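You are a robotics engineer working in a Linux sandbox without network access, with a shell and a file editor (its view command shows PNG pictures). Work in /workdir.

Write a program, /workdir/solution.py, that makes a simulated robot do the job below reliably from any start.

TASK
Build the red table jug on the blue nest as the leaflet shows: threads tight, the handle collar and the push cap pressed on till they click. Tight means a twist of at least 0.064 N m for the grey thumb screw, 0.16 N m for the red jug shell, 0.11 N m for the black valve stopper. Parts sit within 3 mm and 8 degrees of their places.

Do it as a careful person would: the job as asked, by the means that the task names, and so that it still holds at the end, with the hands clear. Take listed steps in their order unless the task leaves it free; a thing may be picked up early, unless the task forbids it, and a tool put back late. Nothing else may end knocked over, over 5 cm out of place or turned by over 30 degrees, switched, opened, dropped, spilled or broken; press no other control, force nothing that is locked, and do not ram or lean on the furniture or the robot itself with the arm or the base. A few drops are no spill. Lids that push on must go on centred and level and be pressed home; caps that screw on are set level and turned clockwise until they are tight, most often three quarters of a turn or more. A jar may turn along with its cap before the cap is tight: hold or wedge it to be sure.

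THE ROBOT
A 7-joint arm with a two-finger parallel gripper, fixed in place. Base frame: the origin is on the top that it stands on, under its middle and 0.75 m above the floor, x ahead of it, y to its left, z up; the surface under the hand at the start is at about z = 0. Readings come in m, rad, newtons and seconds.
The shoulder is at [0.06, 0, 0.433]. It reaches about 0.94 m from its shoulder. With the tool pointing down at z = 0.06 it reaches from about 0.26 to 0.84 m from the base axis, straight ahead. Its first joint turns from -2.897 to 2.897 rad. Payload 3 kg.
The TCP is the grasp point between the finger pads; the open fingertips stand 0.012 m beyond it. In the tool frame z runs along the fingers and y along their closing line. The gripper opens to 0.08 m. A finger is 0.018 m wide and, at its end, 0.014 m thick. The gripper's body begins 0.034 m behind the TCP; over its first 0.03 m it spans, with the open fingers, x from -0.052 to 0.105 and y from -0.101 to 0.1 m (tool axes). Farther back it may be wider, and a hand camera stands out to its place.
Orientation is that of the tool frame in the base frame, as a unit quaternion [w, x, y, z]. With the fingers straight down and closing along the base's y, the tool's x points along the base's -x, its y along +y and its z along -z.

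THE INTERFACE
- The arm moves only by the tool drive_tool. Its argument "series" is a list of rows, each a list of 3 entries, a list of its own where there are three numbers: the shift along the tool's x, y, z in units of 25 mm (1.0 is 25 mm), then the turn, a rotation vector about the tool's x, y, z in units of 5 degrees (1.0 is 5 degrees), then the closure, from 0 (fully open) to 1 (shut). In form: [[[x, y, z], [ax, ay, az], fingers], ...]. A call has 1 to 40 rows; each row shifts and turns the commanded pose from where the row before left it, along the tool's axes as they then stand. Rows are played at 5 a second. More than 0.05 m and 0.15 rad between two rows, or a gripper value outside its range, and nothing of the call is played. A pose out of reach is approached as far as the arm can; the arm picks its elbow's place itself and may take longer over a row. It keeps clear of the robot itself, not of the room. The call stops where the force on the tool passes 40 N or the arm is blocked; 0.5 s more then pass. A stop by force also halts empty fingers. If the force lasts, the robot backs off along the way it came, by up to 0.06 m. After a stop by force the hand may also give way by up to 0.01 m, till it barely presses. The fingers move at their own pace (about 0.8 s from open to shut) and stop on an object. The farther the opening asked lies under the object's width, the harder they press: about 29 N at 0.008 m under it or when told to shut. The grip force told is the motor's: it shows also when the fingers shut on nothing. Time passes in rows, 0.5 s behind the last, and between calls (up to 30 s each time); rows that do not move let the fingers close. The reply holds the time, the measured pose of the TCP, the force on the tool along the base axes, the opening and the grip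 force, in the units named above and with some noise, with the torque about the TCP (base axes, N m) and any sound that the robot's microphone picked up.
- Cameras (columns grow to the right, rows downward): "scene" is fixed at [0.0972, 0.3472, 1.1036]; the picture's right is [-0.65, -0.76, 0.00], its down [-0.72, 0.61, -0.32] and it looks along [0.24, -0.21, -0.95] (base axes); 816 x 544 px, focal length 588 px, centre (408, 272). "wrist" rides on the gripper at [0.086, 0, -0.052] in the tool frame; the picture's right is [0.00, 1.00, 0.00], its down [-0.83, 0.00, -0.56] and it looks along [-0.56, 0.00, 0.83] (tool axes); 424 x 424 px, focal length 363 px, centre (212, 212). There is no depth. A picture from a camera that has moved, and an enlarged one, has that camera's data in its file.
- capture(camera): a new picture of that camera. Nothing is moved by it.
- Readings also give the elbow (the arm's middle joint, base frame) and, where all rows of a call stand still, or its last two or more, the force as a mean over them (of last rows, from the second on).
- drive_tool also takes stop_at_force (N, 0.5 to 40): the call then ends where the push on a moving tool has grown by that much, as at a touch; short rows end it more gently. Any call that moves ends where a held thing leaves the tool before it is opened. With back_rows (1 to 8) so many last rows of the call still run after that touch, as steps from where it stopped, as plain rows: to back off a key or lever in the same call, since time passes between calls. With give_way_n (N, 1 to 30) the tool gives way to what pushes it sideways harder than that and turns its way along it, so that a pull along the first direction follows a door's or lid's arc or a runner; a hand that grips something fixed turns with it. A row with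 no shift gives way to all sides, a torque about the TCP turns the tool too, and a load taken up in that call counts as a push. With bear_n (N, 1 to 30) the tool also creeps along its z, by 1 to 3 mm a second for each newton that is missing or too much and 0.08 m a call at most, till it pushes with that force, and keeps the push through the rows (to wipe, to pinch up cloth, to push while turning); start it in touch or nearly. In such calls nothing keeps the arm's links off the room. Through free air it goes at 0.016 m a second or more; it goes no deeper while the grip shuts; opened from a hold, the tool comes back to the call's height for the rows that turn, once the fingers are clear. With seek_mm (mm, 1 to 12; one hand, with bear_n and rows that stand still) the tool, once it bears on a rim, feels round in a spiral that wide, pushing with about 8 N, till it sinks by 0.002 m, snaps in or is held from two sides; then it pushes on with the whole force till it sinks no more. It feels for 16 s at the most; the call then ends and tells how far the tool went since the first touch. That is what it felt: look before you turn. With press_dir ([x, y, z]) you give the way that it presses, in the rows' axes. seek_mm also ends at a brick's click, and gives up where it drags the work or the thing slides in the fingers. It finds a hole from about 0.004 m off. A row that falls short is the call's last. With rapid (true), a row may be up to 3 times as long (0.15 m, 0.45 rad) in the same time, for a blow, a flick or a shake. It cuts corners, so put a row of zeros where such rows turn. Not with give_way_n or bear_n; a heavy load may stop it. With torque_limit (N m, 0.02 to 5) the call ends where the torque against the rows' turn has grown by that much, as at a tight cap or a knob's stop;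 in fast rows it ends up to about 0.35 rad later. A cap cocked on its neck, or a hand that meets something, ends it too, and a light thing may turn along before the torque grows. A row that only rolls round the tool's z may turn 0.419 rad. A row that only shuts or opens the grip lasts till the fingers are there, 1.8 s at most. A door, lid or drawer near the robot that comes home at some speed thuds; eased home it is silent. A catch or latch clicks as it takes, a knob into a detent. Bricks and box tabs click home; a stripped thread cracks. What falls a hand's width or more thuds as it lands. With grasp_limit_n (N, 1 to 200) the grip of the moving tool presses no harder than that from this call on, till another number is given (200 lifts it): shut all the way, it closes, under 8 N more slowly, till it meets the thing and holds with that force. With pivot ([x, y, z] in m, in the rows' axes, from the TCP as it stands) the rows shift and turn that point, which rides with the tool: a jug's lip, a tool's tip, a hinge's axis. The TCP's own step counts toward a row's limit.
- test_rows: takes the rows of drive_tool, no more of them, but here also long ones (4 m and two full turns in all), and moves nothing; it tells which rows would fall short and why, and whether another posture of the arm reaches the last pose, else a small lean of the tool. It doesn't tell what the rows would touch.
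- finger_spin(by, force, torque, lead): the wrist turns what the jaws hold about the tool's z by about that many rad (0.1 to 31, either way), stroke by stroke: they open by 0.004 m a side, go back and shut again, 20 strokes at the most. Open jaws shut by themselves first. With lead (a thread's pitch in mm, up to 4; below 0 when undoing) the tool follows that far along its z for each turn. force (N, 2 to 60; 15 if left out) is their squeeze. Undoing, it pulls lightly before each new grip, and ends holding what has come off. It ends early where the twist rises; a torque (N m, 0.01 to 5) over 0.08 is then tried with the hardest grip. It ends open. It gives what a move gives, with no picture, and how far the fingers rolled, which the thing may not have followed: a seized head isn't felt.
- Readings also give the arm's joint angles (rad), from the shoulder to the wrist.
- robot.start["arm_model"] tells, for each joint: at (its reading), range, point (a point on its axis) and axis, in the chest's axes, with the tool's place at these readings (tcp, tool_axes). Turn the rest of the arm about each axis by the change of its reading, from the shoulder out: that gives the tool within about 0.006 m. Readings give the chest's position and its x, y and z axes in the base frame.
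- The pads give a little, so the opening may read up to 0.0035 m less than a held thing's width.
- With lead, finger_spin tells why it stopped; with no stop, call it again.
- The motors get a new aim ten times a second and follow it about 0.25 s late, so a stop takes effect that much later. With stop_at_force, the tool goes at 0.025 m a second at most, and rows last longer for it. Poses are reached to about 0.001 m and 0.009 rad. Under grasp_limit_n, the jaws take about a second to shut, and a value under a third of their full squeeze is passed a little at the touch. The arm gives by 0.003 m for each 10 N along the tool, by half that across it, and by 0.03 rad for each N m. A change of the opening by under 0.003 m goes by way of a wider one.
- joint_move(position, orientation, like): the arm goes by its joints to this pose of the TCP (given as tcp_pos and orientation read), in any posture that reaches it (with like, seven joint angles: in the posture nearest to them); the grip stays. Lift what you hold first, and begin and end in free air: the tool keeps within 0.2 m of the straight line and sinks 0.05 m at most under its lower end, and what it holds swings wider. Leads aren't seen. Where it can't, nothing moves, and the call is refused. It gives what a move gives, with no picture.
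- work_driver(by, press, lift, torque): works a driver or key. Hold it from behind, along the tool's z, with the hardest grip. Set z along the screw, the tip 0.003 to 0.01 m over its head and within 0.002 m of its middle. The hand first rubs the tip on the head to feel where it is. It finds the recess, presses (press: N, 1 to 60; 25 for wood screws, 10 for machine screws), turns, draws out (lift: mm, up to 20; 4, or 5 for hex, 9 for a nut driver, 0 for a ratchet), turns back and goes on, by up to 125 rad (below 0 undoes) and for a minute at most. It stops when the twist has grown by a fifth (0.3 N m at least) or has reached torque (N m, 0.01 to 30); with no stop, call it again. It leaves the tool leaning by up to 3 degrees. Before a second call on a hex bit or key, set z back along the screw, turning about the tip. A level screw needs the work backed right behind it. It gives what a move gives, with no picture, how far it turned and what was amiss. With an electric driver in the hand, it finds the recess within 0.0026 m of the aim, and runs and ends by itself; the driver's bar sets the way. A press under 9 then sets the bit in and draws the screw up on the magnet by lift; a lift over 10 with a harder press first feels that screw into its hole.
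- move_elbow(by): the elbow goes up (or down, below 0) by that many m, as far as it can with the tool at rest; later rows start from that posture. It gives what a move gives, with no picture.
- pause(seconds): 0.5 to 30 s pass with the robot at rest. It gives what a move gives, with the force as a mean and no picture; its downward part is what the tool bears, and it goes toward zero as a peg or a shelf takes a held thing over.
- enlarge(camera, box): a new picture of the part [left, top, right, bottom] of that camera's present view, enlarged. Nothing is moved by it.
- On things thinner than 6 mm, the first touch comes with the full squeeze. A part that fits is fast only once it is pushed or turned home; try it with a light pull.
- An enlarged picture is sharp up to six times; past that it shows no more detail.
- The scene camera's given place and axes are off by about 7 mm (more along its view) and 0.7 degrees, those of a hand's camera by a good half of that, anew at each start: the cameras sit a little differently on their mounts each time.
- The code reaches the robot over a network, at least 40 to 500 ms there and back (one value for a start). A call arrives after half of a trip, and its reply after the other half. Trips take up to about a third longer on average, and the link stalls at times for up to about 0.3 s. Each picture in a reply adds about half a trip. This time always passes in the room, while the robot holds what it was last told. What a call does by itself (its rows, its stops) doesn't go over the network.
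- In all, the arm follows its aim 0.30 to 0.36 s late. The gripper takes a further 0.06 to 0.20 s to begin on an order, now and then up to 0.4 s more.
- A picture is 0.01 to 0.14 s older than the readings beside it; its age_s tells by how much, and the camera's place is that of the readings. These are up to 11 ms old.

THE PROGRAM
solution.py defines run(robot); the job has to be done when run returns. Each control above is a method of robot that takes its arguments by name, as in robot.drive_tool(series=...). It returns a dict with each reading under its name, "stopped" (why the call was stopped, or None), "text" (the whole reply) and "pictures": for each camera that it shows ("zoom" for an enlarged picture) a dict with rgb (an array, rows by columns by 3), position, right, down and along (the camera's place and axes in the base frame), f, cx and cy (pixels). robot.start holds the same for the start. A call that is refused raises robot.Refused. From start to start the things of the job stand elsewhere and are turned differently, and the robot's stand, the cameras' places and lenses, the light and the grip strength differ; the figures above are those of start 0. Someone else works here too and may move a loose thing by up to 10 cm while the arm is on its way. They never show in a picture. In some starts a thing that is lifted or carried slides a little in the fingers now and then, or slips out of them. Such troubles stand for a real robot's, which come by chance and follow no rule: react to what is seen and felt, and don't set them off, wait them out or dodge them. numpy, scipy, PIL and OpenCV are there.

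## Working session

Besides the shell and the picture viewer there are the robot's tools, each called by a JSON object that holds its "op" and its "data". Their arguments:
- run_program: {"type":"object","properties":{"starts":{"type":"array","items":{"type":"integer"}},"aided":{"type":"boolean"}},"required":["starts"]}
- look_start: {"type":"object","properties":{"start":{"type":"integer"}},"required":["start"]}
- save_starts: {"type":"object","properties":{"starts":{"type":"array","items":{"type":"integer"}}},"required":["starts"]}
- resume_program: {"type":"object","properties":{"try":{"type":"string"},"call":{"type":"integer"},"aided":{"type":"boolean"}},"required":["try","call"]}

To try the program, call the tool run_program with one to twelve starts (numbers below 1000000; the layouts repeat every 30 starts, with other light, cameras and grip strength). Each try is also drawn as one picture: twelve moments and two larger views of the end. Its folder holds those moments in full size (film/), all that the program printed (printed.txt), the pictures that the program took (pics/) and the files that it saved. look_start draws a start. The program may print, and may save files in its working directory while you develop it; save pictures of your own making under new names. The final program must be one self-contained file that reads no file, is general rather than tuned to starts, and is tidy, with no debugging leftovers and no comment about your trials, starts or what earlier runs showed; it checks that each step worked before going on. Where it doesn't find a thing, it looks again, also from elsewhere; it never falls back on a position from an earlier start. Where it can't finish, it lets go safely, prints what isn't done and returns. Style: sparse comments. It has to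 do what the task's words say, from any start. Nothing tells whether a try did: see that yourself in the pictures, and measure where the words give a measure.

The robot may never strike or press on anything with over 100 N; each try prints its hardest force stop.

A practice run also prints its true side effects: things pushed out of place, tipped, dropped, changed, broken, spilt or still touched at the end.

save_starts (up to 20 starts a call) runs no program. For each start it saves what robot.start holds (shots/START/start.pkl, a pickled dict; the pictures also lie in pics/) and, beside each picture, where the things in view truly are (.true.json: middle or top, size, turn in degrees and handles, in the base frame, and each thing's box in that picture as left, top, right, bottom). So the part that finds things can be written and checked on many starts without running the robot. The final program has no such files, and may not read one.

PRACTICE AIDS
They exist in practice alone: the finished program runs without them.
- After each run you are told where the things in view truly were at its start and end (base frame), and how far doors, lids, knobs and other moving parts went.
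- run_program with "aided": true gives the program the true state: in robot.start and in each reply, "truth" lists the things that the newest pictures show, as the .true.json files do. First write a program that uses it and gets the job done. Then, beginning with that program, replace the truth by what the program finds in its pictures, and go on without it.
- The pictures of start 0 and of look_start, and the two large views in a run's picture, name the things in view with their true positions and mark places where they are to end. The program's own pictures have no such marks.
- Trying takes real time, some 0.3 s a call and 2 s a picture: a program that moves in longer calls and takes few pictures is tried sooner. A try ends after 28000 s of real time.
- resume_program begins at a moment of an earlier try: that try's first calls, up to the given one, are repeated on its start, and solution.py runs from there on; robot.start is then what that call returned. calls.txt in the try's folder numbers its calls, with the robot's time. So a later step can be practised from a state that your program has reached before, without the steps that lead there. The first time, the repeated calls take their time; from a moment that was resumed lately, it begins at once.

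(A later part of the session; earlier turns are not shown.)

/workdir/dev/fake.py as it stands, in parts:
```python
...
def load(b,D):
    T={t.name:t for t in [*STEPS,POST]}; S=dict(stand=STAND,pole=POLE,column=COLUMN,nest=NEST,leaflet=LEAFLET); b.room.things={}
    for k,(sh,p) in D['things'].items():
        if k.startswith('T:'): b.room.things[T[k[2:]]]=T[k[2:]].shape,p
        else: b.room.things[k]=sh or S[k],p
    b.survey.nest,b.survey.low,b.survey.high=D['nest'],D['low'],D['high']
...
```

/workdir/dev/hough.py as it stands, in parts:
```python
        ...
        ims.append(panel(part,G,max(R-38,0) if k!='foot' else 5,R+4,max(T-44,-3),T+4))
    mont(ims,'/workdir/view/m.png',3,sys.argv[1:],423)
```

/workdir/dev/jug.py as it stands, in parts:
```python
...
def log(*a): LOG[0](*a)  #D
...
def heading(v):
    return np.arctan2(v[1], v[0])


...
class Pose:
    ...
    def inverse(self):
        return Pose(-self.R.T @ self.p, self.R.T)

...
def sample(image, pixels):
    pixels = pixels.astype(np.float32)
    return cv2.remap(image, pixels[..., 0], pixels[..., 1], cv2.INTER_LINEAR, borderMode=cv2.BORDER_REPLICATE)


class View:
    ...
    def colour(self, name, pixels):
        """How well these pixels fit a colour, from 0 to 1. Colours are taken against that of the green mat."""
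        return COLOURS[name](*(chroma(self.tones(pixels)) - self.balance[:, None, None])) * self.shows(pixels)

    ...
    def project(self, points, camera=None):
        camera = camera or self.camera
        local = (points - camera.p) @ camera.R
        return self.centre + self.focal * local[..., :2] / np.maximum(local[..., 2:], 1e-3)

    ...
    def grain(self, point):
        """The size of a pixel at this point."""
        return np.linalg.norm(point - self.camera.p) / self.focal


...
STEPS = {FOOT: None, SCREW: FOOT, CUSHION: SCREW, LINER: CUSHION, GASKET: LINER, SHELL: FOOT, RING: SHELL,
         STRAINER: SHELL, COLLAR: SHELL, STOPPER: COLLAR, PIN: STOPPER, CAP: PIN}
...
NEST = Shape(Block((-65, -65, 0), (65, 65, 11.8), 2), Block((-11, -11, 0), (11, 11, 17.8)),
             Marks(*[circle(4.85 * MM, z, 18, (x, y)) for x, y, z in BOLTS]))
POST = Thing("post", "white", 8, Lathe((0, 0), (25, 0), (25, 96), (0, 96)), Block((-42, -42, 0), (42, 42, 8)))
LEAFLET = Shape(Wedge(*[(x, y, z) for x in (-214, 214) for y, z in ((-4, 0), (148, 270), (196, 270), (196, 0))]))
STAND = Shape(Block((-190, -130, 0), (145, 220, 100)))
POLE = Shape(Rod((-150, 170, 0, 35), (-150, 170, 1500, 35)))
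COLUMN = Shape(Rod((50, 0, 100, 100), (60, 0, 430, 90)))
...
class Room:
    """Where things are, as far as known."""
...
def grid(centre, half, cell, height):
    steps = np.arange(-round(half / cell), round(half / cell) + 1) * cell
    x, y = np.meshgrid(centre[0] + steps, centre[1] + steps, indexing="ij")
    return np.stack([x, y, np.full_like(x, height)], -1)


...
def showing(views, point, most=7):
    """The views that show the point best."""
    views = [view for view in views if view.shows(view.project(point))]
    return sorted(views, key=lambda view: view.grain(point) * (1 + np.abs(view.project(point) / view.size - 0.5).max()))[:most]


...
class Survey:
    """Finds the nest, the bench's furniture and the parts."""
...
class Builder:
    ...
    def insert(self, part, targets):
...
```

{"op": "run_program", "data": {"starts": [62,64,67,68,70,72,73,74,75,76,77]}}

```text
start 62: the program ran to its end; ended at 158 s after 87 calls; force stops 0; side effects: none; picture: runs/025_start62/film.png
truly, at the start (base frame, m): black jug foot middle [0.458, 0.332, 0.013], turned -60.0 degrees; brown rubber cushion middle [0.505, 0.068, 0.01], turned -103.0 degrees; wide glass liner middle [0.598, 0.201, 0.056], turned 8.0 degrees; white neck gasket middle [0.342, 0.266, 0.006], turned -123.0 degrees; gold trim ring middle [0.273, 0.152, 0.005], turned -148.0 degrees; steel tea strainer middle [0.299, -0.099, 0.023], turned 17.0 degrees; yellow valve pin middle [0.547, 0.004, 0.015], turned 121.0 degrees; grey thumb screw middle [0.56, 0.436, 0.013], turned 156.0 degrees; red jug shell middle [0.817, 0.288, 0.072], turned 172.0 degrees; black handle collar middle [0.362, -0.175, 0.063], turned 45.0 degrees; black valve stopper middle [0.473, -0.26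, 0.014], turned 5.0 degrees; red push cap middle [0.337, -0.005, 0.009], turned 38.0 degrees
truly, at the end (base frame, m): black jug foot middle [0.458, 0.332, 0.013], turned -60.0 degrees; brown rubber cushion middle [0.505, 0.068, 0.01], turned -103.0 degrees; wide glass liner middle [0.598, 0.201, 0.056], turned 8.0 degrees; white neck gasket middle [0.342, 0.266, 0.006], turned -123.0 degrees; gold trim ring middle [0.273, 0.152, 0.005], turned -148.0 degrees; steel tea strainer middle [0.299, -0.099, 0.023], turned 17.0 degrees; yellow valve pin middle [0.547, 0.004, 0.015], turned 121.0 degrees; grey thumb screw middle [0.56, 0.436, 0.013], turned 156.0 degrees; red jug shell middle [0.817, 0.288, 0.072], turned 172.0 degrees; black handle collar middle [0.362, -0.175, 0.063], turned 45.0 degrees; black valve stopper middle [0.473, -0.26, 0.014], turned 5.0 degrees; red push cap middle [0.337, -0.005, 0.009], turned 38.0 degrees; red buffer middle [0.145, -0.237, 0.011], turned -135.0 degrees; jug leaflet middle [0.687, -0.088, 0.133], turned -135.0 degrees; red buffer middle [0.092, -0.184, 0.011], turned -135.0 degrees; silver core plate middle [0.138, -0.378, 0.008], turned -135.0 degrees
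sim 157 real 278 cpu 41 mem 211 []

start 64: the program ran to its end; ended at 150 s after 84 calls; force stops 0; side effects: none; picture: runs/025_start64/film.png
truly, at the start (base frame, m): black jug foot middle [0.428, 0.323, 0.013], turned -155.0 degrees; brown rubber cushion middle [0.523, 0.399, 0.01], turned 42.0 degrees; wide glass liner middle [0.568, 0.117, 0.056], turned 50.0 degrees; white neck gasket middle [0.36, 0.231, 0.006], turned -130.0 degrees; gold trim ring middle [0.284, 0.032, 0.005], turned -97.0 degrees; steel tea strainer middle [0.285, -0.104, 0.023], turned -11.0 degrees; yellow valve pin middle [0.483, 0.154, 0.015], turned -32.0 degrees; grey thumb screw middle [0.65, 0.383, 0.013], turned -41.0 degrees; red jug shell middle [0.706, 0.223, 0.072], turned 139.0 degrees; black handle collar middle [0.331, -0.297, 0.025], turned 79.0 degrees; black valve stopper middle [0.506, 0.009, 0.014], turned -173.0 degrees; red push cap middle [0.299, 0.204, 0.009], turned -57.0 degrees; jug leaflet middle [0.702, -0.063, 0.133], turned -137.0 degrees
truly, at the end (base frame, m): black jug foot middle [0.428, 0.323, 0.013], turned -155.0 degrees; brown rubber cushion middle [0.523, 0.399, 0.01], turned 42.0 degrees; wide glass liner middle [0.568, 0.117, 0.056], turned 50.0 degrees; white neck gasket middle [0.36, 0.231, 0.006], turned -130.0 degrees; gold trim ring middle [0.284, 0.032, 0.005], turned -97.0 degrees; steel tea strainer middle [0.285, -0.104, 0.023], turned -11.0 degrees; yellow valve pin middle [0.483, 0.154, 0.015], turned -32.0 degrees; grey thumb screw middle [0.65, 0.383, 0.013], turned -41.0 degrees; red jug shell middle [0.706, 0.223, 0.072], turned 139.0 degrees; black handle collar middle [0.331, -0.297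, 0.025], turned 79.0 degrees; black valve stopper middle [0.506, 0.009, 0.014], turned -173.0 degrees; red push cap middle [0.299, 0.204, 0.009], turned -57.0 degrees; silver core plate middle [0.102, -0.414, 0.008], turned -135.0 degrees; jug leaflet middle [0.702, -0.063, 0.133], turned -137.0 degrees
sim 149 real 323 cpu 57 mem 219 []

start 67: the program ran to its end; ended at 228 s after 119 calls; force stops 0; side effects: none; picture: runs/025_start67/film.png
truly, at the start (base frame, m): black jug foot middle [0.343, 0.48, 0.013], turned 169.0 degrees; brown rubber cushion middle [0.433, 0.627, 0.01], turned 161.0 degrees; wide glass liner middle [0.055, 0.296, 0.056], turned 54.0 degrees; white neck gasket middle [0.44, 0.405, 0.006], turned 96.0 degrees; gold trim ring middle [0.288, 0.09, 0.005], turned -70.0 degrees; steel tea strainer middle [0.363, 0.382, 0.023], turned -173.0 degrees; yellow valve pin middle [0.295, 0.014, 0.015], turned -163.0 degrees; grey thumb screw middle [0.122, 0.442, 0.013], turned -109.0 degrees; red jug shell middle [0.35, 0.736, 0.072], turned 90.0 degrees; black handle collar middle [0.32, 0.261, 0.037], turned 22.0 degrees; black valve stopper middle [0.473, -0.043, 0.014], turned 27.0 degrees; red push cap middle [0.183, 0.016, 0.009], turned -70.0 degrees
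truly, at the end (base frame, m): black jug foot middle [0.343, 0.48, 0.013], turned 169.0 degrees; brown rubber cushion middle [0.433, 0.627, 0.01], turned 161.0 degrees; wide glass liner middle [0.055, 0.296, 0.056], turned 54.0 degrees; white neck gasket middle [0.44, 0.405, 0.006], turned 96.0 degrees; gold trim ring middle [0.288, 0.09, 0.005], turned -70.0 degrees; steel tea strainer middle [0.363, 0.382, 0.023], turned -173.0 degrees; yellow valve pin middle [0.295, 0.014, 0.015], turned -163.0 degrees; grey thumb screw middle [0.122, 0.442, 0.013], turned -109.0 degrees; red jug shell middle [0.35, 0.736, 0.072], turned 90.0 degrees; black handle collar middle [0.32, 0.261, 0.037], turned 22.0 degrees; red push cap middle [0.183, 0.016, 0.009], turned -70.0 degrees; jug leaflet middle [0.589, 0.34, 0.133], turned -90.0 degrees
sim 228 real 423 cpu 100 mem 224 []

start 68: the program ran to its end; ended at 145 s after 86 calls; force stops 0; side effects: none; picture: runs/025_start68/film.png
truly, at the start (base frame, m): black jug foot middle [-0.01, 0.554, 0.013], turned -155.0 degrees; brown rubber cushion middle [0.1, 0.52, 0.01], turned -98.0 degrees; wide glass liner middle [0.396, 0.753, 0.056], turned -176.0 degrees; white neck gasket middle [0.216, 0.241, 0.006], turned -67.0 degrees; gold trim ring middle [0.039, 0.331, 0.005], turned -93.0 degrees; steel tea strainer middle [0.318, 0.383, 0.023], turned -39.0 degrees; yellow valve pin middle [0.333, 0.481, 0.015], turned 105.0 degrees; grey thumb screw middle [0.245, 0.473, 0.013], turned 167.0 degrees; red jug shell middle [0.273, 0.652, 0.072], turned -103.0 degrees; black handle collar middle [0.392, -0.005, 0.03], turned -41.0 degrees; black valve stopper middle [0.18, 0.162, 0.014],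 turned -157.0 degrees; red push cap middle [0.177, 0.475, 0.009], turned 170.0 degrees; jug leaflet middle [0.483, 0.392, 0.133], turned -89.0 degrees
truly, at the end (base frame, m): black jug foot middle [-0.01, 0.554, 0.013], turned -155.0 degrees; brown rubber cushion middle [0.1, 0.52, 0.01], turned -98.0 degrees; wide glass liner middle [0.396, 0.753, 0.056], turned -176.0 degrees; white neck gasket middle [0.216, 0.241, 0.006], turned -67.0 degrees; gold trim ring middle [0.039, 0.331, 0.005], turned -93.0 degrees; steel tea strainer middle [0.318, 0.383, 0.023], turned -39.0 degrees; yellow valve pin middle [0.333, 0.481, 0.015], turned 105.0 degrees; grey thumb screw middle [0.245, 0.473, 0.013], turned 167.0 degrees; red jug shell middle [0.273, 0.652, 0.072], turned -103.0 degrees; black handle collar middle [0.392, -0.005, 0.03], turned -41.0 degrees; black valve stopper middle [0.18, 0.162, 0.014], turned -157.0 degrees; red push cap middle [0.177, 0.475, 0.009], turned 170.0 degrees; red buffer middle [0.22, -0.115, 0.011], turned -90.0 degrees; silver core plate middle [0.315, -0.22, 0.008], turned -90.0 degrees; blue retainer plate middle [0.22, -0.25, 0.005], turned -90.0 degrees; black ejector plate middle [0.13, -0.25, 0.006], turned -90.0 degrees
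sim 145 real 321 cpu 57 mem 220 []

start 70: the program ran to its end; ended at 142 s after 86 calls; force stops 0; side effects: none; picture: runs/025_start70/film.png
truly, at the start (base frame, m): black jug foot middle [0.582, 0.284, 0.013], turned 150.0 degrees; brown rubber cushion middle [0.715, 0.303, 0.01], turned -144.0 degrees; wide glass liner middle [0.565, 0.029, 0.056], turned -50.0 degrees; white neck gasket middle [0.331, 0.124, 0.006], turned -46.0 degrees; gold trim ring middle [0.444, -0.314, 0.005], turned 108.0 degrees; steel tea strainer middle [0.527, 0.179, 0.023], turned -95.0 degrees; yellow valve pin middle [0.231, 0.133, 0.015], turned -6.0 degrees; grey thumb screw middle [0.446, 0.198, 0.013], turned 138.0 degrees; red jug shell middle [0.663, 0.138, 0.072], turned 42.0 degrees; black handle collar middle [0.349, -0.37, 0.026], turned -69.0 degrees; black valve stopper middle [0.509, -0.11, 0.014], turned 135.0 degrees; red push cap middle [0.413, -0.077, 0.009], turned 10.0 degrees; red buffer middle [0.11, -0.343, 0.011], turned -135.0 degrees; jug leaflet middle [0.681, -0.146, 0.133], turned -138.0 degrees; red buffer middle [0.057, -0.29, 0.011], turned -135.0 degrees; silver core plate middle [0.103, -0.484, 0.008], turned -135.0 degrees
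truly, at the end (base frame, m): black jug foot middle [0.582, 0.284, 0.013], turned 150.0 degrees; brown rubber cushion middle [0.715, 0.303, 0.01], turned -144.0 degrees; wide glass liner middle [0.565, 0.029, 0.056], turned -50.0 degrees; white neck gasket middle [0.331, 0.124, 0.006], turned -46.0 degrees; gold trim ring middle [0.444, -0.314, 0.005], turned 108.0 degrees; steel tea strainer middle [0.527, 0.179, 0.023], turned -95.0 degrees; yellow valve pin middle [0.231, 0.133, 0.015], turned -6.0 degrees; grey thumb screw middle [0.446, 0.198, 0.013], turned 138.0 degrees; red jug shell middle [0.663, 0.138, 0.072], turned 42.0 degrees; black handle collar middle [0.349, -0.37, 0.026], turned -69.0 degrees; black valve stopper middle [0.509, -0.11, 0.014], turned 135.0 degrees; red push cap middle [0.413, -0.077, 0.009], turned 10.0 degrees; red buffer middle [0.11, -0.343, 0.011], turned -135.0 degrees; silver core plate middle [0.103, -0.484, 0.008], turned -135.0 degrees; red buffer middle [0.057, -0.29, 0.011], turned -135.0 degrees; blue retainer plate middle [0.014, -0.438, 0.005], turned -135.0 degrees
sim 142 real 321 cpu 57 mem 225 []

start 72: the program ran to its end; ended at 140 s after 80 calls; force stops 0; side effects: none; picture: runs/025_start72/film.png
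truly, at the start (base frame, m): black jug foot middle [0.381, 0.354, 0.013], turned 163.0 degrees; brown rubber cushion middle [0.497, 0.551, 0.01], turned 5.0 degrees; wide glass liner middle [0.445, 0.043, 0.056], turned 47.0 degrees; white neck gasket middle [0.499, 0.148, 0.006], turned 154.0 degrees; gold trim ring middle [0.219, 0.297, 0.005], turned 4.0 degrees; steel tea strainer middle [0.209, 0.087, 0.023], turned -113.0 degrees; yellow valve pin middle [0.561, 0.128, 0.015], turned 26.0 degrees; grey thumb screw middle [0.476, 0.271, 0.013], turned -114.0 degrees; red jug shell middle [0.643, 0.294, 0.072], turned 17.0 degrees; black handle collar middle [0.256, -0.14, 0.063], turned 45.0 degrees; black valve stopper middle [0.237, -0.011, 0.014], turned -131.0 degrees; red push cap middle [0.362, -0.075, 0.009], turned 79.0 degrees
truly, at the end (base frame, m): black jug foot middle [0.381, 0.354, 0.013], turned 163.0 degrees; brown rubber cushion middle [0.497, 0.551, 0.01], turned 5.0 degrees; wide glass liner middle [0.445, 0.043, 0.056], turned 47.0 degrees; white neck gasket middle [0.499, 0.148, 0.006], turned 154.0 degrees; gold trim ring middle [0.219, 0.297, 0.005], turned 4.0 degrees; steel tea strainer middle [0.209, 0.087, 0.023], turned -113.0 degrees; yellow valve pin middle [0.561, 0.128, 0.015], turned 26.0 degrees; grey thumb screw middle [0.476, 0.271, 0.013], turned -114.0 degrees; red jug shell middle [0.643, 0.294, 0.072], turned 17.0 degrees; black handle collar middle [0.256, -0.14, 0.063], turned 45.0 degrees; black valve stopper middle [0.237, -0.011, 0.014], turned -131.0 degrees; red push cap middle [0.362, -0.075, 0.009], turned 79.0 degrees; red buffer middle [0.039, -0.202, 0.011], turned -135.0 degrees; jug leaflet middle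 [0.56, -0.065, 0.133], turned -135.0 degrees; silver core plate middle [0.032, -0.343, 0.008], turned -135.0 degrees
sim 139 real 236 cpu 36 mem 217 []

start 73: the program ran to its end; ended at 144 s after 89 calls; force stops 0; side effects: none; picture: runs/025_start73/film.png
truly, at the start (base frame, m): black jug foot middle [0.246, 0.599, 0.013], turned 110.0 degrees; brown rubber cushion middle [0.041, 0.598, 0.01], turned -97.0 degrees; wide glass liner middle [0.383, 0.595, 0.056], turned 5.0 degrees; white neck gasket middle [0.073, 0.36, 0.006], turned -178.0 degrees; gold trim ring middle [0.308, 0.265, 0.005], turned -135.0 degrees; steel tea strainer middle [0.262, 0.348, 0.023], turned 34.0 degrees; yellow valve pin middle [0.214, 0.399, 0.015], turned 46.0 degrees; grey thumb screw middle [0.371, 0.731, 0.013], turned 148.0 degrees; red jug shell middle [0.156, 0.744, 0.072], turned -113.0 degrees; black handle collar middle [0.381, 0.107, 0.024], turned 104.0 degrees; black valve stopper middle [0.029, 0.466, 0.014], turned 29.0 degrees; red push cap middle [0.323, 0.438, 0.009], turned -79.0 degrees; jug leaflet middle [0.545, 0.483, 0.133], turned -89.0 degrees; red buffer middle [0.27, -0.015, 0.011], turned -90.0 degrees; red buffer middle [0.195, -0.015, 0.011], turned -90.0 degrees
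truly, at the end (base frame, m): black jug foot middle [0.246, 0.599, 0.013], turned 110.0 degrees; brown rubber cushion middle [0.041, 0.598, 0.01], turned -97.0 degrees; wide glass liner middle [0.383, 0.595, 0.056], turned 5.0 degrees; white neck gasket middle [0.073, 0.36, 0.006], turned -178.0 degrees; gold trim ring middle [0.308, 0.265, 0.005], turned -135.0 degrees; steel tea strainer middle [0.262, 0.348, 0.023], turned 34.0 degrees; yellow valve pin middle [0.214, 0.399, 0.015], turned 46.0 degrees; grey thumb screw middle [0.371, 0.731, 0.013], turned 148.0 degrees; red jug shell middle [0.156, 0.744, 0.072], turned -113.0 degrees; black handle collar middle [0.381, 0.107, 0.024], turned 104.0 degrees; black valve stopper middle [0.029, 0.466, 0.014], turned 29.0 degrees; red push cap middle [0.323, 0.438, 0.009], turned -79.0 degrees; red buffer middle [0.27, -0.015, 0.011], turned -90.0 degrees; silver core plate middle [0.365, -0.12, 0.008], turned -90.0 degrees; red buffer middle [0.195, -0.015, 0.011], turned -90.0 degrees; blue retainer plate middle [0.27, -0.15, 0.005], turned -90.0 degrees
sim 144 real 344 cpu 65 mem 218 []

start 74: the program ran to its end; ended at 147 s after 88 calls; force stops 0; side effects: none; picture: runs/025_start74/film.png
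truly, at the start (base frame, m): black jug foot middle [0.36, 0.345, 0.013], turned 67.0 degrees; brown rubber cushion middle [0.693, 0.535, 0.01], turned 8.0 degrees; wide glass liner middle [0.602, 0.215, 0.056], turned -161.0 degrees; white neck gasket middle [0.327, 0.223, 0.006], turned 58.0 degrees; gold trim ring middle [0.292, 0.05, 0.005], turned -47.0 degrees; steel tea strainer middle [0.451, 0.292, 0.023], turned -36.0 degrees; yellow valve pin middle [0.491, 0.003, 0.015], turned -70.0 degrees; grey thumb screw middle [0.806, 0.243, 0.013], turned -162.0 degrees; red jug shell middle [0.692, 0.315, 0.072], turned -137.0 degrees; black handle collar middle [0.362, -0.176, 0.063], turned 45.0 degrees; black valve stopper middle [0.332, -0.028, 0.014], turned 37.0 degrees; red push cap middle [0.525, 0.036, 0.009], turned -44.0 degrees; jug leaflet middle [0.684, -0.058, 0.133], turned -134.0 degrees
truly, at the end (base frame, m): black jug foot middle [0.36, 0.345, 0.013], turned 67.0 degrees; brown rubber cushion middle [0.693, 0.535, 0.01], turned 8.0 degrees; wide glass liner middle [0.602, 0.215, 0.056], turned -161.0 degrees; white neck gasket middle [0.327, 0.223, 0.006], turned 58.0 degrees; gold trim ring middle [0.292, 0.05, 0.005], turned -47.0 degrees; steel tea strainer middle [0.451, 0.292, 0.023], turned -36.0 degrees; yellow valve pin middle [0.491, 0.003, 0.015], turned -70.0 degrees; grey thumb screw middle [0.806, 0.243, 0.013], turned -162.0 degrees; red jug shell middle [0.692, 0.315, 0.072], turned -137.0 degrees; black handle collar middle [0.362, -0.176, 0.063], turned 45.0 degrees; black valve stopper middle [0.332, -0.028, 0.014], turned 37.0 degrees; red push cap middle [0.525, 0.036, 0.009], turned -44.0 degrees; red buffer middle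 [0.145, -0.237, 0.011], turned -135.0 degrees; jug leaflet middle [0.684, -0.058, 0.133], turned -134.0 degrees; silver core plate middle [0.138, -0.378, 0.008], turned -135.0 degrees
sim 146 real 261 cpu 40 mem 216 []

start 75: the program ran to its end; ended at 146 s after 86 calls; force stops 0; side effects: none; picture: runs/025_start75/film.png
truly, at the start (base frame, m): black jug foot middle [0.484, 0.289, 0.013], turned -105.0 degrees; brown rubber cushion middle [0.529, 0.441, 0.01], turned -126.0 degrees; wide glass liner middle [0.567, 0.17, 0.056], turned 48.0 degrees; white neck gasket middle [0.484, -0.062, 0.006], turned -26.0 degrees; gold trim ring middle [0.328, -0.015, 0.005], turned 125.0 degrees; steel tea strainer middle [0.484, 0.045, 0.023], turned 97.0 degrees; yellow valve pin middle [0.503, 0.12, 0.015], turned 47.0 degrees; grey thumb screw middle [0.666, 0.317, 0.013], turned 49.0 degrees; red jug shell middle [0.808, 0.253, 0.072], turned -163.0 degrees; black handle collar middle [0.404, -0.259, 0.025], turned 72.0 degrees; black valve stopper middle [0.259, 0.19, 0.014], turned -125.0 degrees; red push cap middle [0.238, 0.048, 0.009], turned 170.0 degrees; jug leaflet middle [0.655, -0.1, 0.133], turned -134.0 degrees
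truly, at the end (base frame, m): black jug foot middle [0.484, 0.289, 0.013], turned -105.0 degrees; brown rubber cushion middle [0.529, 0.441, 0.01], turned -126.0 degrees; wide glass liner middle [0.567, 0.17, 0.056], turned 48.0 degrees; white neck gasket middle [0.484, -0.062, 0.006], turned -26.0 degrees; gold trim ring middle [0.328, -0.015, 0.005], turned 125.0 degrees; steel tea strainer middle [0.484, 0.045, 0.023], turned 97.0 degrees; yellow valve pin middle [0.503, 0.12, 0.015], turned 47.0 degrees; grey thumb screw middle [0.666, 0.317, 0.013], turned 49.0 degrees; red jug shell middle [0.808, 0.253, 0.072], turned -163.0 degrees; black handle collar middle [0.404, -0.259, 0.025], turned 72.0 degrees; black valve stopper middle [0.259, 0.19, 0.014], turned -125.0 degrees; red push cap middle [0.238, 0.048, 0.009], turned 170.0 degrees; jug leaflet middle [0.655, -0.1, 0.133], turned -134.0 degrees; red buffer middle [0.11, -0.272, 0.011], turned -135.0 degrees
sim 146 real 344 cpu 65 mem 217 []

start 76: the program ran to its end; ended at 157 s after 86 calls; force stops 0; side effects: none; picture: runs/025_start76/film.png
truly, at the start (base frame, m): black jug foot middle [0.408, 0.39, 0.013], turned 54.0 degrees; brown rubber cushion middle [0.602, 0.429, 0.01], turned -22.0 degrees; wide glass liner middle [0.577, 0.077, 0.056], turned 108.0 degrees; white neck gasket middle [0.358, 0.26, 0.006], turned 100.0 degrees; gold trim ring middle [0.282, 0.168, 0.005], turned -10.0 degrees; steel tea strainer middle [0.639, 0.274, 0.023], turned 83.0 degrees; yellow valve pin middle [0.619, 0.141, 0.015], turned -132.0 degrees; grey thumb screw middle [0.532, 0.275, 0.013], turned -60.0 degrees; red jug shell middle [0.775, 0.328, 0.072], turned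 70.0 degrees; black handle collar middle [0.441, -0.295, 0.025], turned -99.0 degrees; black valve stopper middle [0.392, -0.053, 0.014], turned -112.0 degrees; red push cap middle [0.536, -0.011, 0.009], turned -144.0 degrees; jug leaflet middle [0.692, -0.07, 0.133], turned -135.0 degrees; red buffer middle [0.145, -0.237, 0.011], turned -135.0 degrees; silver core plate middle [0.138, -0.378, 0.008], turned -135.0 degrees
truly, at the end (base frame, m): black jug foot middle [0.408, 0.39, 0.013], turned 54.0 degrees; brown rubber cushion middle [0.602, 0.429, 0.01], turned -22.0 degrees; wide glass liner middle [0.577, 0.077, 0.056], turned 108.0 degrees; white neck gasket middle [0.358, 0.26, 0.006], turned 100.0 degrees; gold trim ring middle [0.282, 0.168, 0.005], turned -10.0 degrees; steel tea strainer middle [0.639, 0.274, 0.023], turned 83.0 degrees; yellow valve pin middle [0.619, 0.141, 0.015], turned -132.0 degrees; grey thumb screw middle [0.532, 0.275, 0.013], turned -60.0 degrees; red jug shell middle [0.775, 0.328, 0.072], turned 70.0 degrees; black handle collar middle [0.441, -0.295, 0.025], turned -99.0 degrees; black valve stopper middle [0.392, -0.053, 0.014], turned -112.0 degrees; red push cap middle [0.536, -0.011, 0.009], turned -144.0 degrees; red buffer middle [0.145, -0.237, 0.011], turned -135.0 degrees; silver core plate middle [0.138, -0.378, 0.008], turned -135.0 degrees; jug leaflet middle [0.692, -0.07, 0.133], turned -135.0 degrees; blue retainer plate middle [0.049, -0.332, 0.005], turned -135.0 degrees
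sim 156 real 334 cpu 60 mem 222 []

start 77: the program ran to its end; ended at 204 s after 114 calls; force stops 0; side effects: none; picture: runs/025_start77/film.png
truly, at the start (base frame, m): black jug foot middle [0.644, 0.258, 0.013], turned 132.0 degrees; brown rubber cushion middle [0.589, 0.423, 0.01], turned -40.0 degrees; wide glass liner middle [0.852, 0.348, 0.056], turned -78.0 degrees; white neck gasket middle [0.372, 0.399, 0.006], turned -90.0 degrees; gold trim ring middle [0.491, -0.163, 0.005], turned -34.0 degrees; steel tea strainer middle [0.449, 0.079, 0.023], turned -161.0 degrees; grey thumb screw middle [0.719, 0.327, 0.013], turned -28.0 degrees; red jug shell middle [0.578, 0.129, 0.072], turned 76.0 degrees; black handle collar middle [0.397, -0.14, 0.063], turned 45.0 degrees; black valve stopper middle [0.302, 0.064, 0.014], turned 166.0 degrees; red push cap middle [0.335, 0.174, 0.009], turned -113.0 degrees
truly, at the end (base frame, m): black jug foot middle [0.644, 0.258, 0.013], turned 132.0 degrees; brown rubber cushion middle [0.589, 0.423, 0.01], turned -40.0 degrees; wide glass liner middle [0.852, 0.348, 0.056], turned -78.0 degrees; white neck gasket middle [0.372, 0.399, 0.006], turned -90.0 degrees; gold trim ring middle [0.491, -0.163, 0.005], turned -34.0 degrees; steel tea strainer middle [0.449, 0.079, 0.023], turned -161.0 degrees; yellow valve pin middle [0.544, -0.202, 0.015], turned -6.0 degrees; grey thumb screw middle [0.719, 0.327, 0.013], turned -28.0 degrees; red jug shell middle [0.578, 0.129, 0.072], turned 76.0 degrees; black handle collar middle [0.397, -0.14, 0.063], turned 45.0 degrees; black valve stopper middle [0.302, 0.064, 0.014], turned 166.0 degrees; red push cap middle [0.335, 0.174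, 0.009], turned -113.0 degrees; red buffer middle [0.18, -0.202, 0.011], turned -135.0 degrees; jug leaflet middle [0.724, -0.021, 0.133], turned -137.0 degrees; silver core plate middle [0.173, -0.343, 0.008], turned -135.0 degrees
sim 204 real 360 cpu 60 mem 223 []
```

```bash
cd /workdir; cat > dev/cmp.py <<'P'
import sys,pickle,glob; sys.path.insert(0,'/workdir/dev')
import numpy as np, jug
from jug import *
LAY=pickle.load(open('/workdir/dev/layouts.pkl','rb')); BY={p.name:p for p in STEPS}
for f in sorted(glob.glob(f'/workdir/runs/{sys.argv[1]}_*/dump_room*')):
    n=int(f.split('start')[1].split('/')[0]); D=pickle.load(open(f,'rb')); L=LAY[n%30]; out=[]; worst=0
    for name,p in BY.items():
        k=name.split()[-1]
        if 'T:'+name not in D['things']: out.append('MISSING '+k); continue
        pose=D['things']['T:'+name][1]
        if k=='collar':
            pts=pose@p.shape.skin; mid=pose@p.shape.middle
            out.append(f"collar d{np.round((mid-L[k]['centre'])*1000)} tilt {np.degrees(pose.tilt):.0f}/{L[k]['tilt']} yaw {np.degrees(heading(pose.R[:,0])):.0f}/{L[k]['yaw']}")
        else:
            e=np.linalg.norm(pose.p[:2]-L[k]['centre'][:2])*1000; worst=max(worst,e)
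            if e>3 or pose.tilt>.01: out.append(f'{k} off {e:.1f} tilt {pose.tilt:.2f}')
    lf=D['nest'].inverse()@D['things']['leaflet'][1].p*1000
    print(n,f'worst {worst:.1f}',*out,'post' if 'T:post' in D['things'] else 'NO POST','leaflet',lf[:2].round(),'bench',(D['low']*1000).round(),(D['high']*1000).round())
P
python3 dev/cmp.py 025; grep -h -e hunt -e examine -e REFUSED runs/025_start67/log.txt runs/025_start77/log.txt | cut -c1-160
```

```text
62 worst 1.3 collar d[ 3.  3. -0.] tilt 1/0 yaw 44/45.0 post leaflet [ -0. 252.] bench [-576. -356.] [612. 441.]
64 worst 1.2 collar d[1. 3. 1.] tilt 92/91 yaw 79/79.0 post leaflet [-90. 246.] bench [-576. -356.] [612. 441.]
67 worst 2.7 MISSING liner collar d[ 2. -1.  1.] tilt 108/108 yaw 22/22.0 post leaflet [-24. 240.] bench [-576. -351.] [612. 441.]
68 worst 0.8 collar d[ 2. -2.  0.] tilt 99/99 yaw -41/-41.0 post leaflet [-18. 234.] bench [-576. -356.] [612. 441.]
70 worst 1.5 collar d[ 0. -3. -0.] tilt 91/90 yaw -69/-69.0 post leaflet [-66. 234.] bench [-576. -356.] [612. 446.]
72 worst 3.5 liner off 3.5 tilt 0.00 collar d[ 3.  2. -1.] tilt 1/0 yaw 45/45.0 post leaflet [ 24. 246.] bench [-576. -356.] [612. 441.]
73 worst 3.3 liner off 3.3 tilt 0.00 collar d[-1.  1.  0.] tilt 91/91 yaw 105/104.0 post leaflet [-12. 246.] bench [-572. -356.] [612. 441.]
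74 worst 1.3 collar d[ 2.  2. -0.] tilt 1/0 yaw 45/45.0 post leaflet [-18. 228.] bench [-576. -356.] [612. 441.]
75 worst 1.4 collar d[2. 1. 0.] tilt 91/91 yaw 72/72.0 post leaflet [-24. 234.] bench [-576. -356.] [612. 441.]
76 worst 1.4 collar d[-2. -3.  1.] tilt 91/91 yaw -99/-99.0 post leaflet [-24. 240.] bench [-576. -356.] [612. 441.]
77 worst 1.7 MISSING liner collar d[ 2.  3. -0.] tilt 1/0 yaw 45/45.0 post leaflet [-36. 228.] bench [-576. -356.] [612. 441.]
91 #71 hunt glass liner 0.74 [ 396.19 -213.99    0.  ]
134 #83 examine glass liner 0.78 [-1.   -0.   -0.05] 0.58
134 #83 hunt glass liner 0.68 [ 404.83 -287.19    0.  ]
157 #95 examine glass liner 0.72 [-1.   -0.   -0.08] 0.42
157 #95 hunt glass liner 0.67 [ 236.7  -247.61    0.  ]
181 #107 examine glass liner 0.66 [-1.   -0.   -0.06] 0.45
181 #107 hunt handle collar 1.20 [332.93 236.98   0.  ]
109 #77 hunt glass liner 0.81 [  35.54 -213.48    0.  ]
152 #90 examine glass liner 0.81 [-0.99 -0.01  0.16] 0.69
152 #90 hunt glass liner 0.67 [  56.74 -206.07    0.  ]
152 #90 hunt glass liner 0.62 [ 146.82 -351.11    0.  ]
177 #102 examine glass liner 0.73 [-1.    0.    0.05] 0.52
```

```bash
cd /workdir; cat src/c_vision.py; ls runs/025_start67/pics | head -5; ls runs/025_start67/pics | wc -l; cat dev/data.py | head -40
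```

```text
# ---------------------------------------------------------------- pictures

TONES = np.log(np.arange(256, dtype=np.float32) + 20)
FINGERTIP = np.array([(x, y, z) for x in (-11, 11) for y, z in ((-0.5, 13), (16, 13), (34, -25), (-0.5, -25))]) * MM


def ramp(value, low, high):
    return np.clip((value - low) / (high - low), 0, 1)


def band(value, a, b, c, d):
    return ramp(value, a, b) * ramp(value, d, c)


def neutral(red, blue):
    return band(red, 0.3, 0.43, 0.7, 0.82) * band(blue - 0.2 * red, 0.0, 0.06, 0.22, 0.29)


COLOURS = {
    "mat": lambda red, blue, light: band(blue - 0.2 * red, -0.1, -0.06, 0.035, 0.06) * ramp(red, 0.5, 0.4) * ramp(light, -1, -0.7),
    "blue": lambda red, blue, light: band(blue - red, -0.24, -0.15, 0.25, 0.45) * ramp(blue, 0.2, 0.3),
    "black": lambda red, blue, light: np.maximum(ramp(light, -0.45, -0.8) * ramp(red, 0.85, 0.7) * ramp(blue, -0.1, 0),
                                                 neutral(red, blue) * ramp(light, 0.5, -0.5)),
    "grey": lambda red, blue, light: neutral(red, blue) * band(light, -0.6, -0.2, 0.6, 1.2),
    "white": lambda red, blue, light: neutral(red, blue) * ramp(light, -0.3, 0.4),
    "steel": lambda red, blue, light: neutral(red, blue) * ramp(light, -1, -0.5),
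    "brown": lambda red, blue, light: band(red, 0.6, 0.75, 1.05, 1.25) * band(blue, -0.15, -0.05, 0.14, 0.24),
    "red": lambda red, blue, light: ramp(red + 0.5 * np.maximum(light, 0), 0.85, 1.15) * ramp(blue, -0.2, -0.05),
    "yellow": lambda red, blue, light: ramp(blue - 0.2 * red, -0.08, -0.22),
}


def chroma(tones):
    return np.stack([tones[..., 0] - tones[..., 1], tones[..., 2] - tones[..., 1], tones[..., 1]])


def sample(image, pixels):
    pixels = pixels.astype(np.float32)
    return cv2.remap(image, pixels[..., 0], pixels[..., 1], cv2.INTER_LINEAR, borderMode=cv2.BORDER_REPLICATE)


class View:
    def __init__(self, picture, correction=Pose(), opening=None):
        axes = np.stack([picture["right"], picture["down"], picture["along"]], 1)
        self.given = Pose(picture["position"], Rotation.from_matrix(axes).as_matrix())
        self.camera = self.given @ correction
        self.focal, self.centre = picture["f"], np.array([picture["cx"], picture["cy"]]) - 0.5
        self.rgb = cv2.GaussianBlur(np.asarray(picture["rgb"], np.uint8), (0, 0), 0.7)
        self.size = np.array(self.rgb.shape[1::-1])
        self.clear = np.pad(np.ones(self.size[::-1] - 6, np.uint8), 3)
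        if opening is not None:
            for side in (-1, 1):
                tip = self.project((FINGERTIP + [0, opening / 2, 0]) * [1, side, 1], MOUNT @ correction)
                cv2.fillConvexPoly(self.clear, cv2.convexHull(np.rint(tip).astype(np.int32)), 0)
        tints = chroma(TONES[self.rgb[::4, ::4]])
        mat = (tints[0] < -0.2) & (tints[1] < -0.15)
        self.balance = np.median(tints[:, mat], 1) if mat.mean() > 0.05 else np.float32([-0.42, -0.3, 4.75])

    def tones(self, pixels):
        return TONES[sample(self.rgb, pixels)]

    def colour(self, name, pixels):
        """How well these pixels fit a colour, from 0 to 1. Colours are taken against that of the green mat."""
        return COLOURS[name](*(chroma(self.tones(pixels)) - self.balance[:, None, None])) * self.shows(pixels)

    def plan(self, name, points):
        """The colour's fit at these points, and whether they are in view."""
        pixels = self.project(points)
        return self.colour(name, pixels), self.shows(pixels)

    def project(self, points, camera=None):
        camera = camera or self.camera
        local = (points - camera.p) @ camera.R
        return self.centre + self.focal * local[..., :2] / np.maximum(local[..., 2:], 1e-3)

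    def ground(self, pixels, height=0.0):
        local = (np.asarray(pixels, float) - self.centre) / self.focal
        rays = np.concatenate([local, np.ones_like(local[..., :1])], -1) @ self.camera.R.T
        return self.camera.p + rays * (height - self.camera.p[2]) / np.minimum(rays[..., 2:], -1e-3)

    def shows(self, pixels):
        cells = np.clip(np.rint(pixels), 0, self.size - 1).astype(int)
        return self.clear[cells[..., 1], cells[..., 0]] > 0

    def grain(self, point):
        """The size of a pixel at this point."""
        return np.linalg.norm(point - self.camera.p) / self.focal


class Trace:
    """A shape's edges in one view, and the steps in tone found across each of them."""

    def __init__(self, view, shape, pose, reach, camera=None, screens=()):
        camera = camera or view.camera
        points, tangents = shape.edges(pose.inverse() @ camera.p)
        pixels = view.project(pose @ points, camera)
        along = view.project(pose @ (points + 0.1 * MM * tangents), camera) - pixels
        keep = view.shows(pixels)
        for screen, place in screens:
            keep &= ~screen.hides(place.inverse() @ (pose @ points), place.inverse() @ camera.p)
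        self.view, self.points, self.tangents, self.pixels = view, points[keep], tangents[keep], pixels[keep]
        along = unit(along[keep])
        self.normals = along[:, ::-1] * [1, -1]
        self.grain = np.linalg.norm(pose.p - camera.p) / view.focal
        half = int(reach / self.grain) + 4
        self.offsets = np.arange(-half, half + 0.1, 0.5)
        self.strength = np.zeros((len(self.points), len(self.offsets)))
        self.peaks = np.full(self.strength.shape, np.inf)
        if len(self.points):
            self.scan(along)

    def scan(self, along):
        line = self.pixels[:, None] + self.offsets[:, None] * self.normals[:, None]
        tones = sum(self.view.tones(line + s * along[:, None]) for s in (-1.5, 0, 1.5)) / 3
        slope = np.zeros_like(self.strength)
        slope[:, 2:-2] = np.linalg.norm(tones[:, 4:] - tones[:, :-4], axis=-1)
        left, right = np.roll(slope, 1, 1), np.roll(slope, -1, 1)
        peak = (slope > left) & (slope >= right) & (slope > 0.04) & (left > 0) & (right > 0)
        fine = 0.25 * (right - left) / np.maximum(2 * slope - left - right, 1e-9)
        self.peaks = np.where(peak, self.offsets + fine, np.inf)
        self.strength = np.where(peak, slope ** 2 / (slope ** 2 + 0.12 ** 2), 0)

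    def moved(self, pose, camera=None):
        return ((self.view.project(pose @ self.points, camera) - self.pixels) * self.normals).sum(1)

    def pull(self, moved, width):
        """For each edge point: how far off its likeliest step lies, and how much that counts."""
        misses = self.peaks - moved[:, None]
        weights = self.strength * np.exp(-0.5 * (misses / width) ** 2)
        rows, best = np.arange(len(moved)), weights.argmax(1)
        weight = weights[rows, best]
        return np.where(weight > 0, misses[rows, best], 0), weight

    def support(self, moved, width):
        """How much of a step the edge points land on, for each row of shifts."""
        spread = max(width / self.grain, 0.8)
        near = np.exp(-0.5 * ((self.offsets[:, None] - self.offsets) / spread) ** 2)
        field = np.pad(np.minimum(self.strength @ near, self.strength.max(1, keepdims=True)), ((0, 0), (1, 1)))
        cells = np.clip(np.rint(2 * (moved - self.offsets[0])) + 1, 0, field.shape[1] - 1).astype(int)
        return field[np.arange(len(field)), cells].sum(-1)


def as_seen(view, shape, pose):
    """The shape's edges, moved onto the steps that the view shows beside them; None if it shows too few."""
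    trace = Trace(view, shape, pose, 1.2 * MM)
    miss, weight = trace.pull(np.zeros(len(trace.points)), 0.8 * MM / trace.grain)
    depth = (pose @ trace.points - view.camera.p) @ view.camera.R[:, 2]
    shifts = trace.normals * (miss * depth / view.focal)[:, None] @ view.camera.R[:, :2].T
    keep = weight > 0.3
    return Shape(Marks(((trace.points + shifts @ pose.R)[keep], trace.tangents[keep]))) if keep.sum() > 25 else None


def align(traces, place, values, reach, prior, trials=None):
    """Moves the values till the edges lie on the steps. place(values, view) gives (pose, camera)."""
    values, prior = np.array(values, float), np.array(prior, float)
    nudges = np.diag(prior * 1e-3)
    slopes = [np.stack([t.moved(*place(values + n, t.view)) - t.moved(*place(values, t.view)) for n in nudges], 1) * 1e3
              for t in traces]
    if trials is not None:
        supports = sum(trace.support(trials / prior @ slope.T, 0.5 * MM) for trace, slope in zip(traces, slopes))
        values, reach = values + trials[np.argmax(supports)], 1.6 * MM
    for width in np.geomspace(reach / 2, 0.15 * MM, 10):
        normal, push, weights = np.eye(len(values)), -values / prior, []
        for trace, slope in zip(traces, slopes):
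            spread = max(width / trace.grain, 0.8)
            miss, weight = trace.pull(trace.moved(*place(values, trace.view)), spread)
            normal += slope.T * weight @ slope / (2 * spread) ** 2
            push += slope.T @ (weight * miss) / (2 * spread) ** 2
            weights.append(weight)
        values += prior * np.linalg.solve(normal, push)
    weights = np.concatenate(weights)
    return values, weights.mean() if len(weights) > 20 else 0.0


def fit(views, shape, place, prior, reach=2 * MM, screens=(), rounds=2, trials=None):
    """Fits a shape to the views; returns the values and the share of its edges that were found."""
    values = np.zeros(len(prior))
    for _ in range(rounds):
        traces = [Trace(view, shape, place(values, view)[0], reach, place(values, view)[1], screens) for view in views]
        values, score = align(traces, place, values, reach, prior, trials)
        reach, trials = np.clip(reach / 2.5, 0.8 * MM, 1.6 * MM), None
    return values, score


def refit(views, shape, pose, play, frame=None, screens=()):
    """The pose that fits best within the play: three shifts and three turns, along the frame's axes and about its origin."""
    play = np.maximum(play, 1e-6)
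    frame = frame or Pose(pose @ shape.middle)
    local = frame.inverse() @ pose

    def place(values, view):
        return frame @ Pose(values[:3], turn(values[3:])) @ local, view.camera

    reach = np.linalg.norm(play[:3]) + np.linalg.norm(play[3:]) * shape.span
    trials = None
    if reach > 1.5 * MM:
        trials = np.random.default_rng(0).uniform(-1, 1, (4000, 6)) * play * np.linspace(0, 1, 4000)[:, None] ** 0.3
    values, score = fit(views, shape, place, play, min(reach, 25 * MM), screens, 3, trials)
    return place(values, views[0])[0], score
000_scene.json
000_scene.png
000_wrist.json
000_wrist.png
005_wrist.json
84
from asm import *
import glob
LAY=pickle.load(open('/workdir/dev/layouts.pkl','rb'))
def load(run):
    L=pickle.load(open(run+'/log.pkl','rb')); X=pickle.load(open(run+'/extra.pkl','rb'))
    cor=Pose(*X['cor']); V=[View(l,cor,l['width']) for l in L if l['cam']=='wrist']
    return V,Pose(*X['B']),LAY[int(run.split('start')[1])%30],X
RUNS=sorted(r.rsplit('/',1)[0] for r in glob.glob('/workdir/runs/019*/log.pkl'))
def picture(f):
    j=json.load(open(f[:-4]+'.json')); j['rgb']=cv2.imread(f)[...,::-1].copy(); return j
```

```bash
cd /workdir; cat > dev/rv.py <<'P'
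"""Rebuilds the survey's views of a run."""
import sys,pickle,glob,json; sys.path.insert(0,'/workdir/dev')
import numpy as np, cv2, jug
from jug import *
np.set_printoptions(precision=2,suppress=True,linewidth=200)
LAY=pickle.load(open('/workdir/dev/layouts.pkl','rb'))
def picture(f):
    j=json.load(open(f[:-4]+'.json')); j['rgb']=cv2.imread(f)[...,::-1].copy(); return j
def load(run):
    run='/workdir/runs/'+run; L=pickle.load(open(run+'/log.pkl','rb')); f=glob.glob(run+'/dump_room*')[0]; D=pickle.load(open(f,'rb')); last=int(f.split('_')[-1][:-4])
    cor=Pose(*[l for l in L if l['n']<=last][-1]['cor']); V=[]
    for l in L:
        if l['n']>last or l['cam']!='wrist' or l['kind']!='capture': continue
        v=View(picture(f"{run}/pics/{l['n']:03d}_wrist.png"),cor,l['width']); v.balance[:2]=D['tint']; v.n=l['n']; V.append(v)
    return V,D,LAY[int(run.split('start')[1])%30]
def room(D,skip=()):
    r=Room(); T={t.name:t for t in [*STEPS,POST]}; S=dict(stand=STAND,pole=POLE,column=COLUMN,nest=NEST,leaflet=LEAFLET); r.things={}
    for k,(sh,p) in D['things'].items():
        if k.startswith('T:'):
            if T[k[2:]] not in skip: r.things[T[k[2:]]]=T[k[2:]].shape,p
        elif k not in skip: r.things[k]=sh or S[k],p
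    return r
def survey(V,D,skip=()):
    s=Survey.__new__(Survey); s.room=room(D,skip); s.views=V; s.nest,s.low,s.high=D['nest'],D['low'],D['high']; return s
RUNS=sorted(f.split('/')[-2] for f in glob.glob('/workdir/runs/*/dump_room*'))
P
cat > /tmp/v.py <<'P'
from rv import *
rows=[]
for run in ('025_start67','025_start77','025_start72','025_start73'):
    V,D,L=load(run); c=np.array(L['liner']['centre']); S=showing(V,c,8); a,b=[],[]
    print(run,len(V),[v.n for v in S],[round(v.grain(c)*1000,2) for v in S])
    for v in S:
        px=v.project(c)+grid((0,0),80,1,0)[...,1::-1]*(0.001/v.grain(c))
        a.append(sample(v.rgb,px)[...,::-1]); b.append(np.repeat((v.colour('steel',px)*255).astype(np.uint8)[...,None],3,2))
    for r in (a,b): rows.append(np.hstack(r+[np.zeros_like(r[0])]*(8-len(r))))
cv2.imwrite('/workdir/view/m.png',np.vstack(rows))
P
cd dev; python3 /tmp/v.py 2>&1 || PYTHONPATH=. python3 /tmp/v.py
```

```text
Traceback (most recent call last):
  File "/tmp/v.py", line 1, in <module>
    from rv import *
ModuleNotFoundError: No module named 'rv'Traceback (most recent call last):
  File "/tmp/v.py", line 1, in <module>
    from rv import *
  File "/workdir/dev/rv.py", line 3, in <module>
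    import numpy as np, cv2, jug
ModuleNotFoundError: No module named 'cv2'
```

View /workdir/view/m.png

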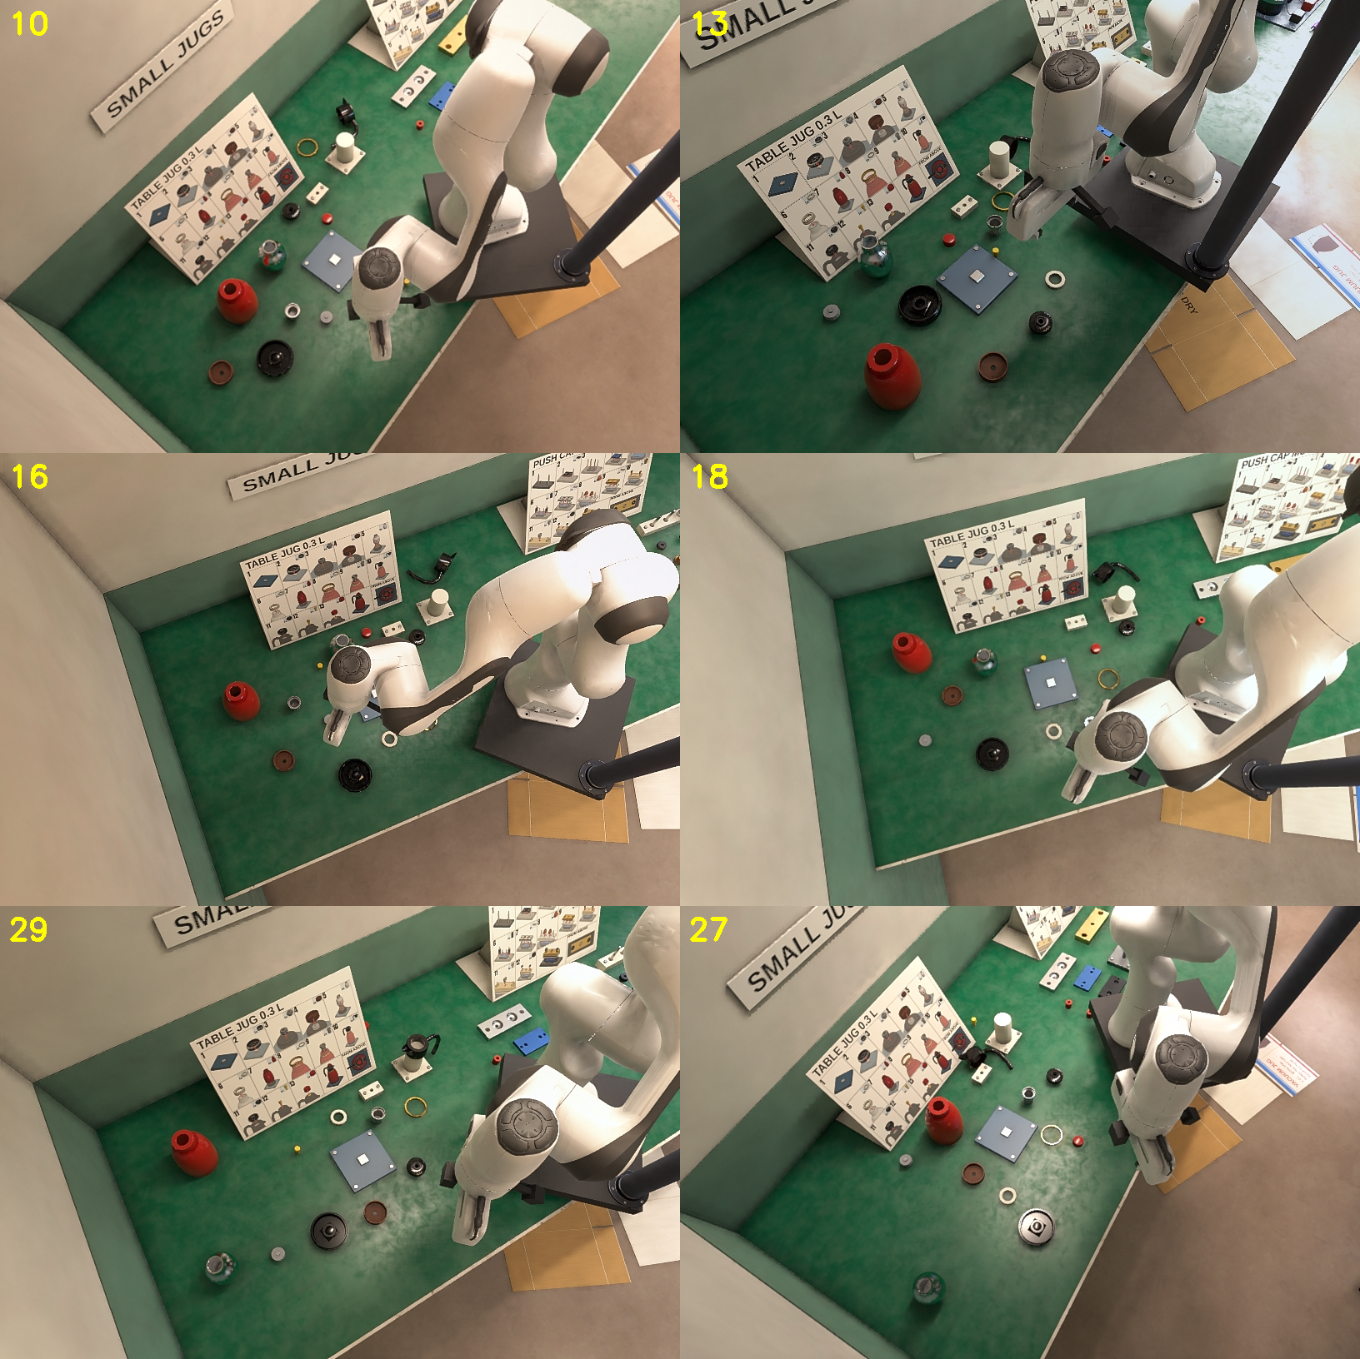

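```bash
cd /workdir; sed -i '1s#.*#import sys; sys.path.insert(0,"/workdir/dev")\nfrom rv import *#' /tmp/v.py; python3 /tmp/v.py
```

```text
Traceback (most recent call last):
  File "/tmp/v.py", line 5, in <module>
    V,D,L=load(run); c=np.array(L['liner']['centre']); S=showing(V,c,8); a,b=[],[]
          ~~~~^^^^^
  File "/workdir/dev/rv.py", line 14, in load
    v=View(picture(f"{run}/pics/{l['n']:03d}_wrist.png"),cor,l['width']); v.balance[:2]=D['tint']; v.n=l['n']; V.append(v)
           ~~~~~~~^^^^^^^^^^^^^^^^^^^^^^^^^^^^^^^^^^^^^^
  File "/workdir/dev/rv.py", line 8, in picture
    j=json.load(open(f[:-4]+'.json')); j['rgb']=cv2.imread(f)[...,::-1].copy(); return j
                ~~~~^^^^^^^^^^^^^^^^
FileNotFoundError: [Errno 2] No such file or directory: '/workdir/runs/025_start67/pics/004_wrist.json'
```

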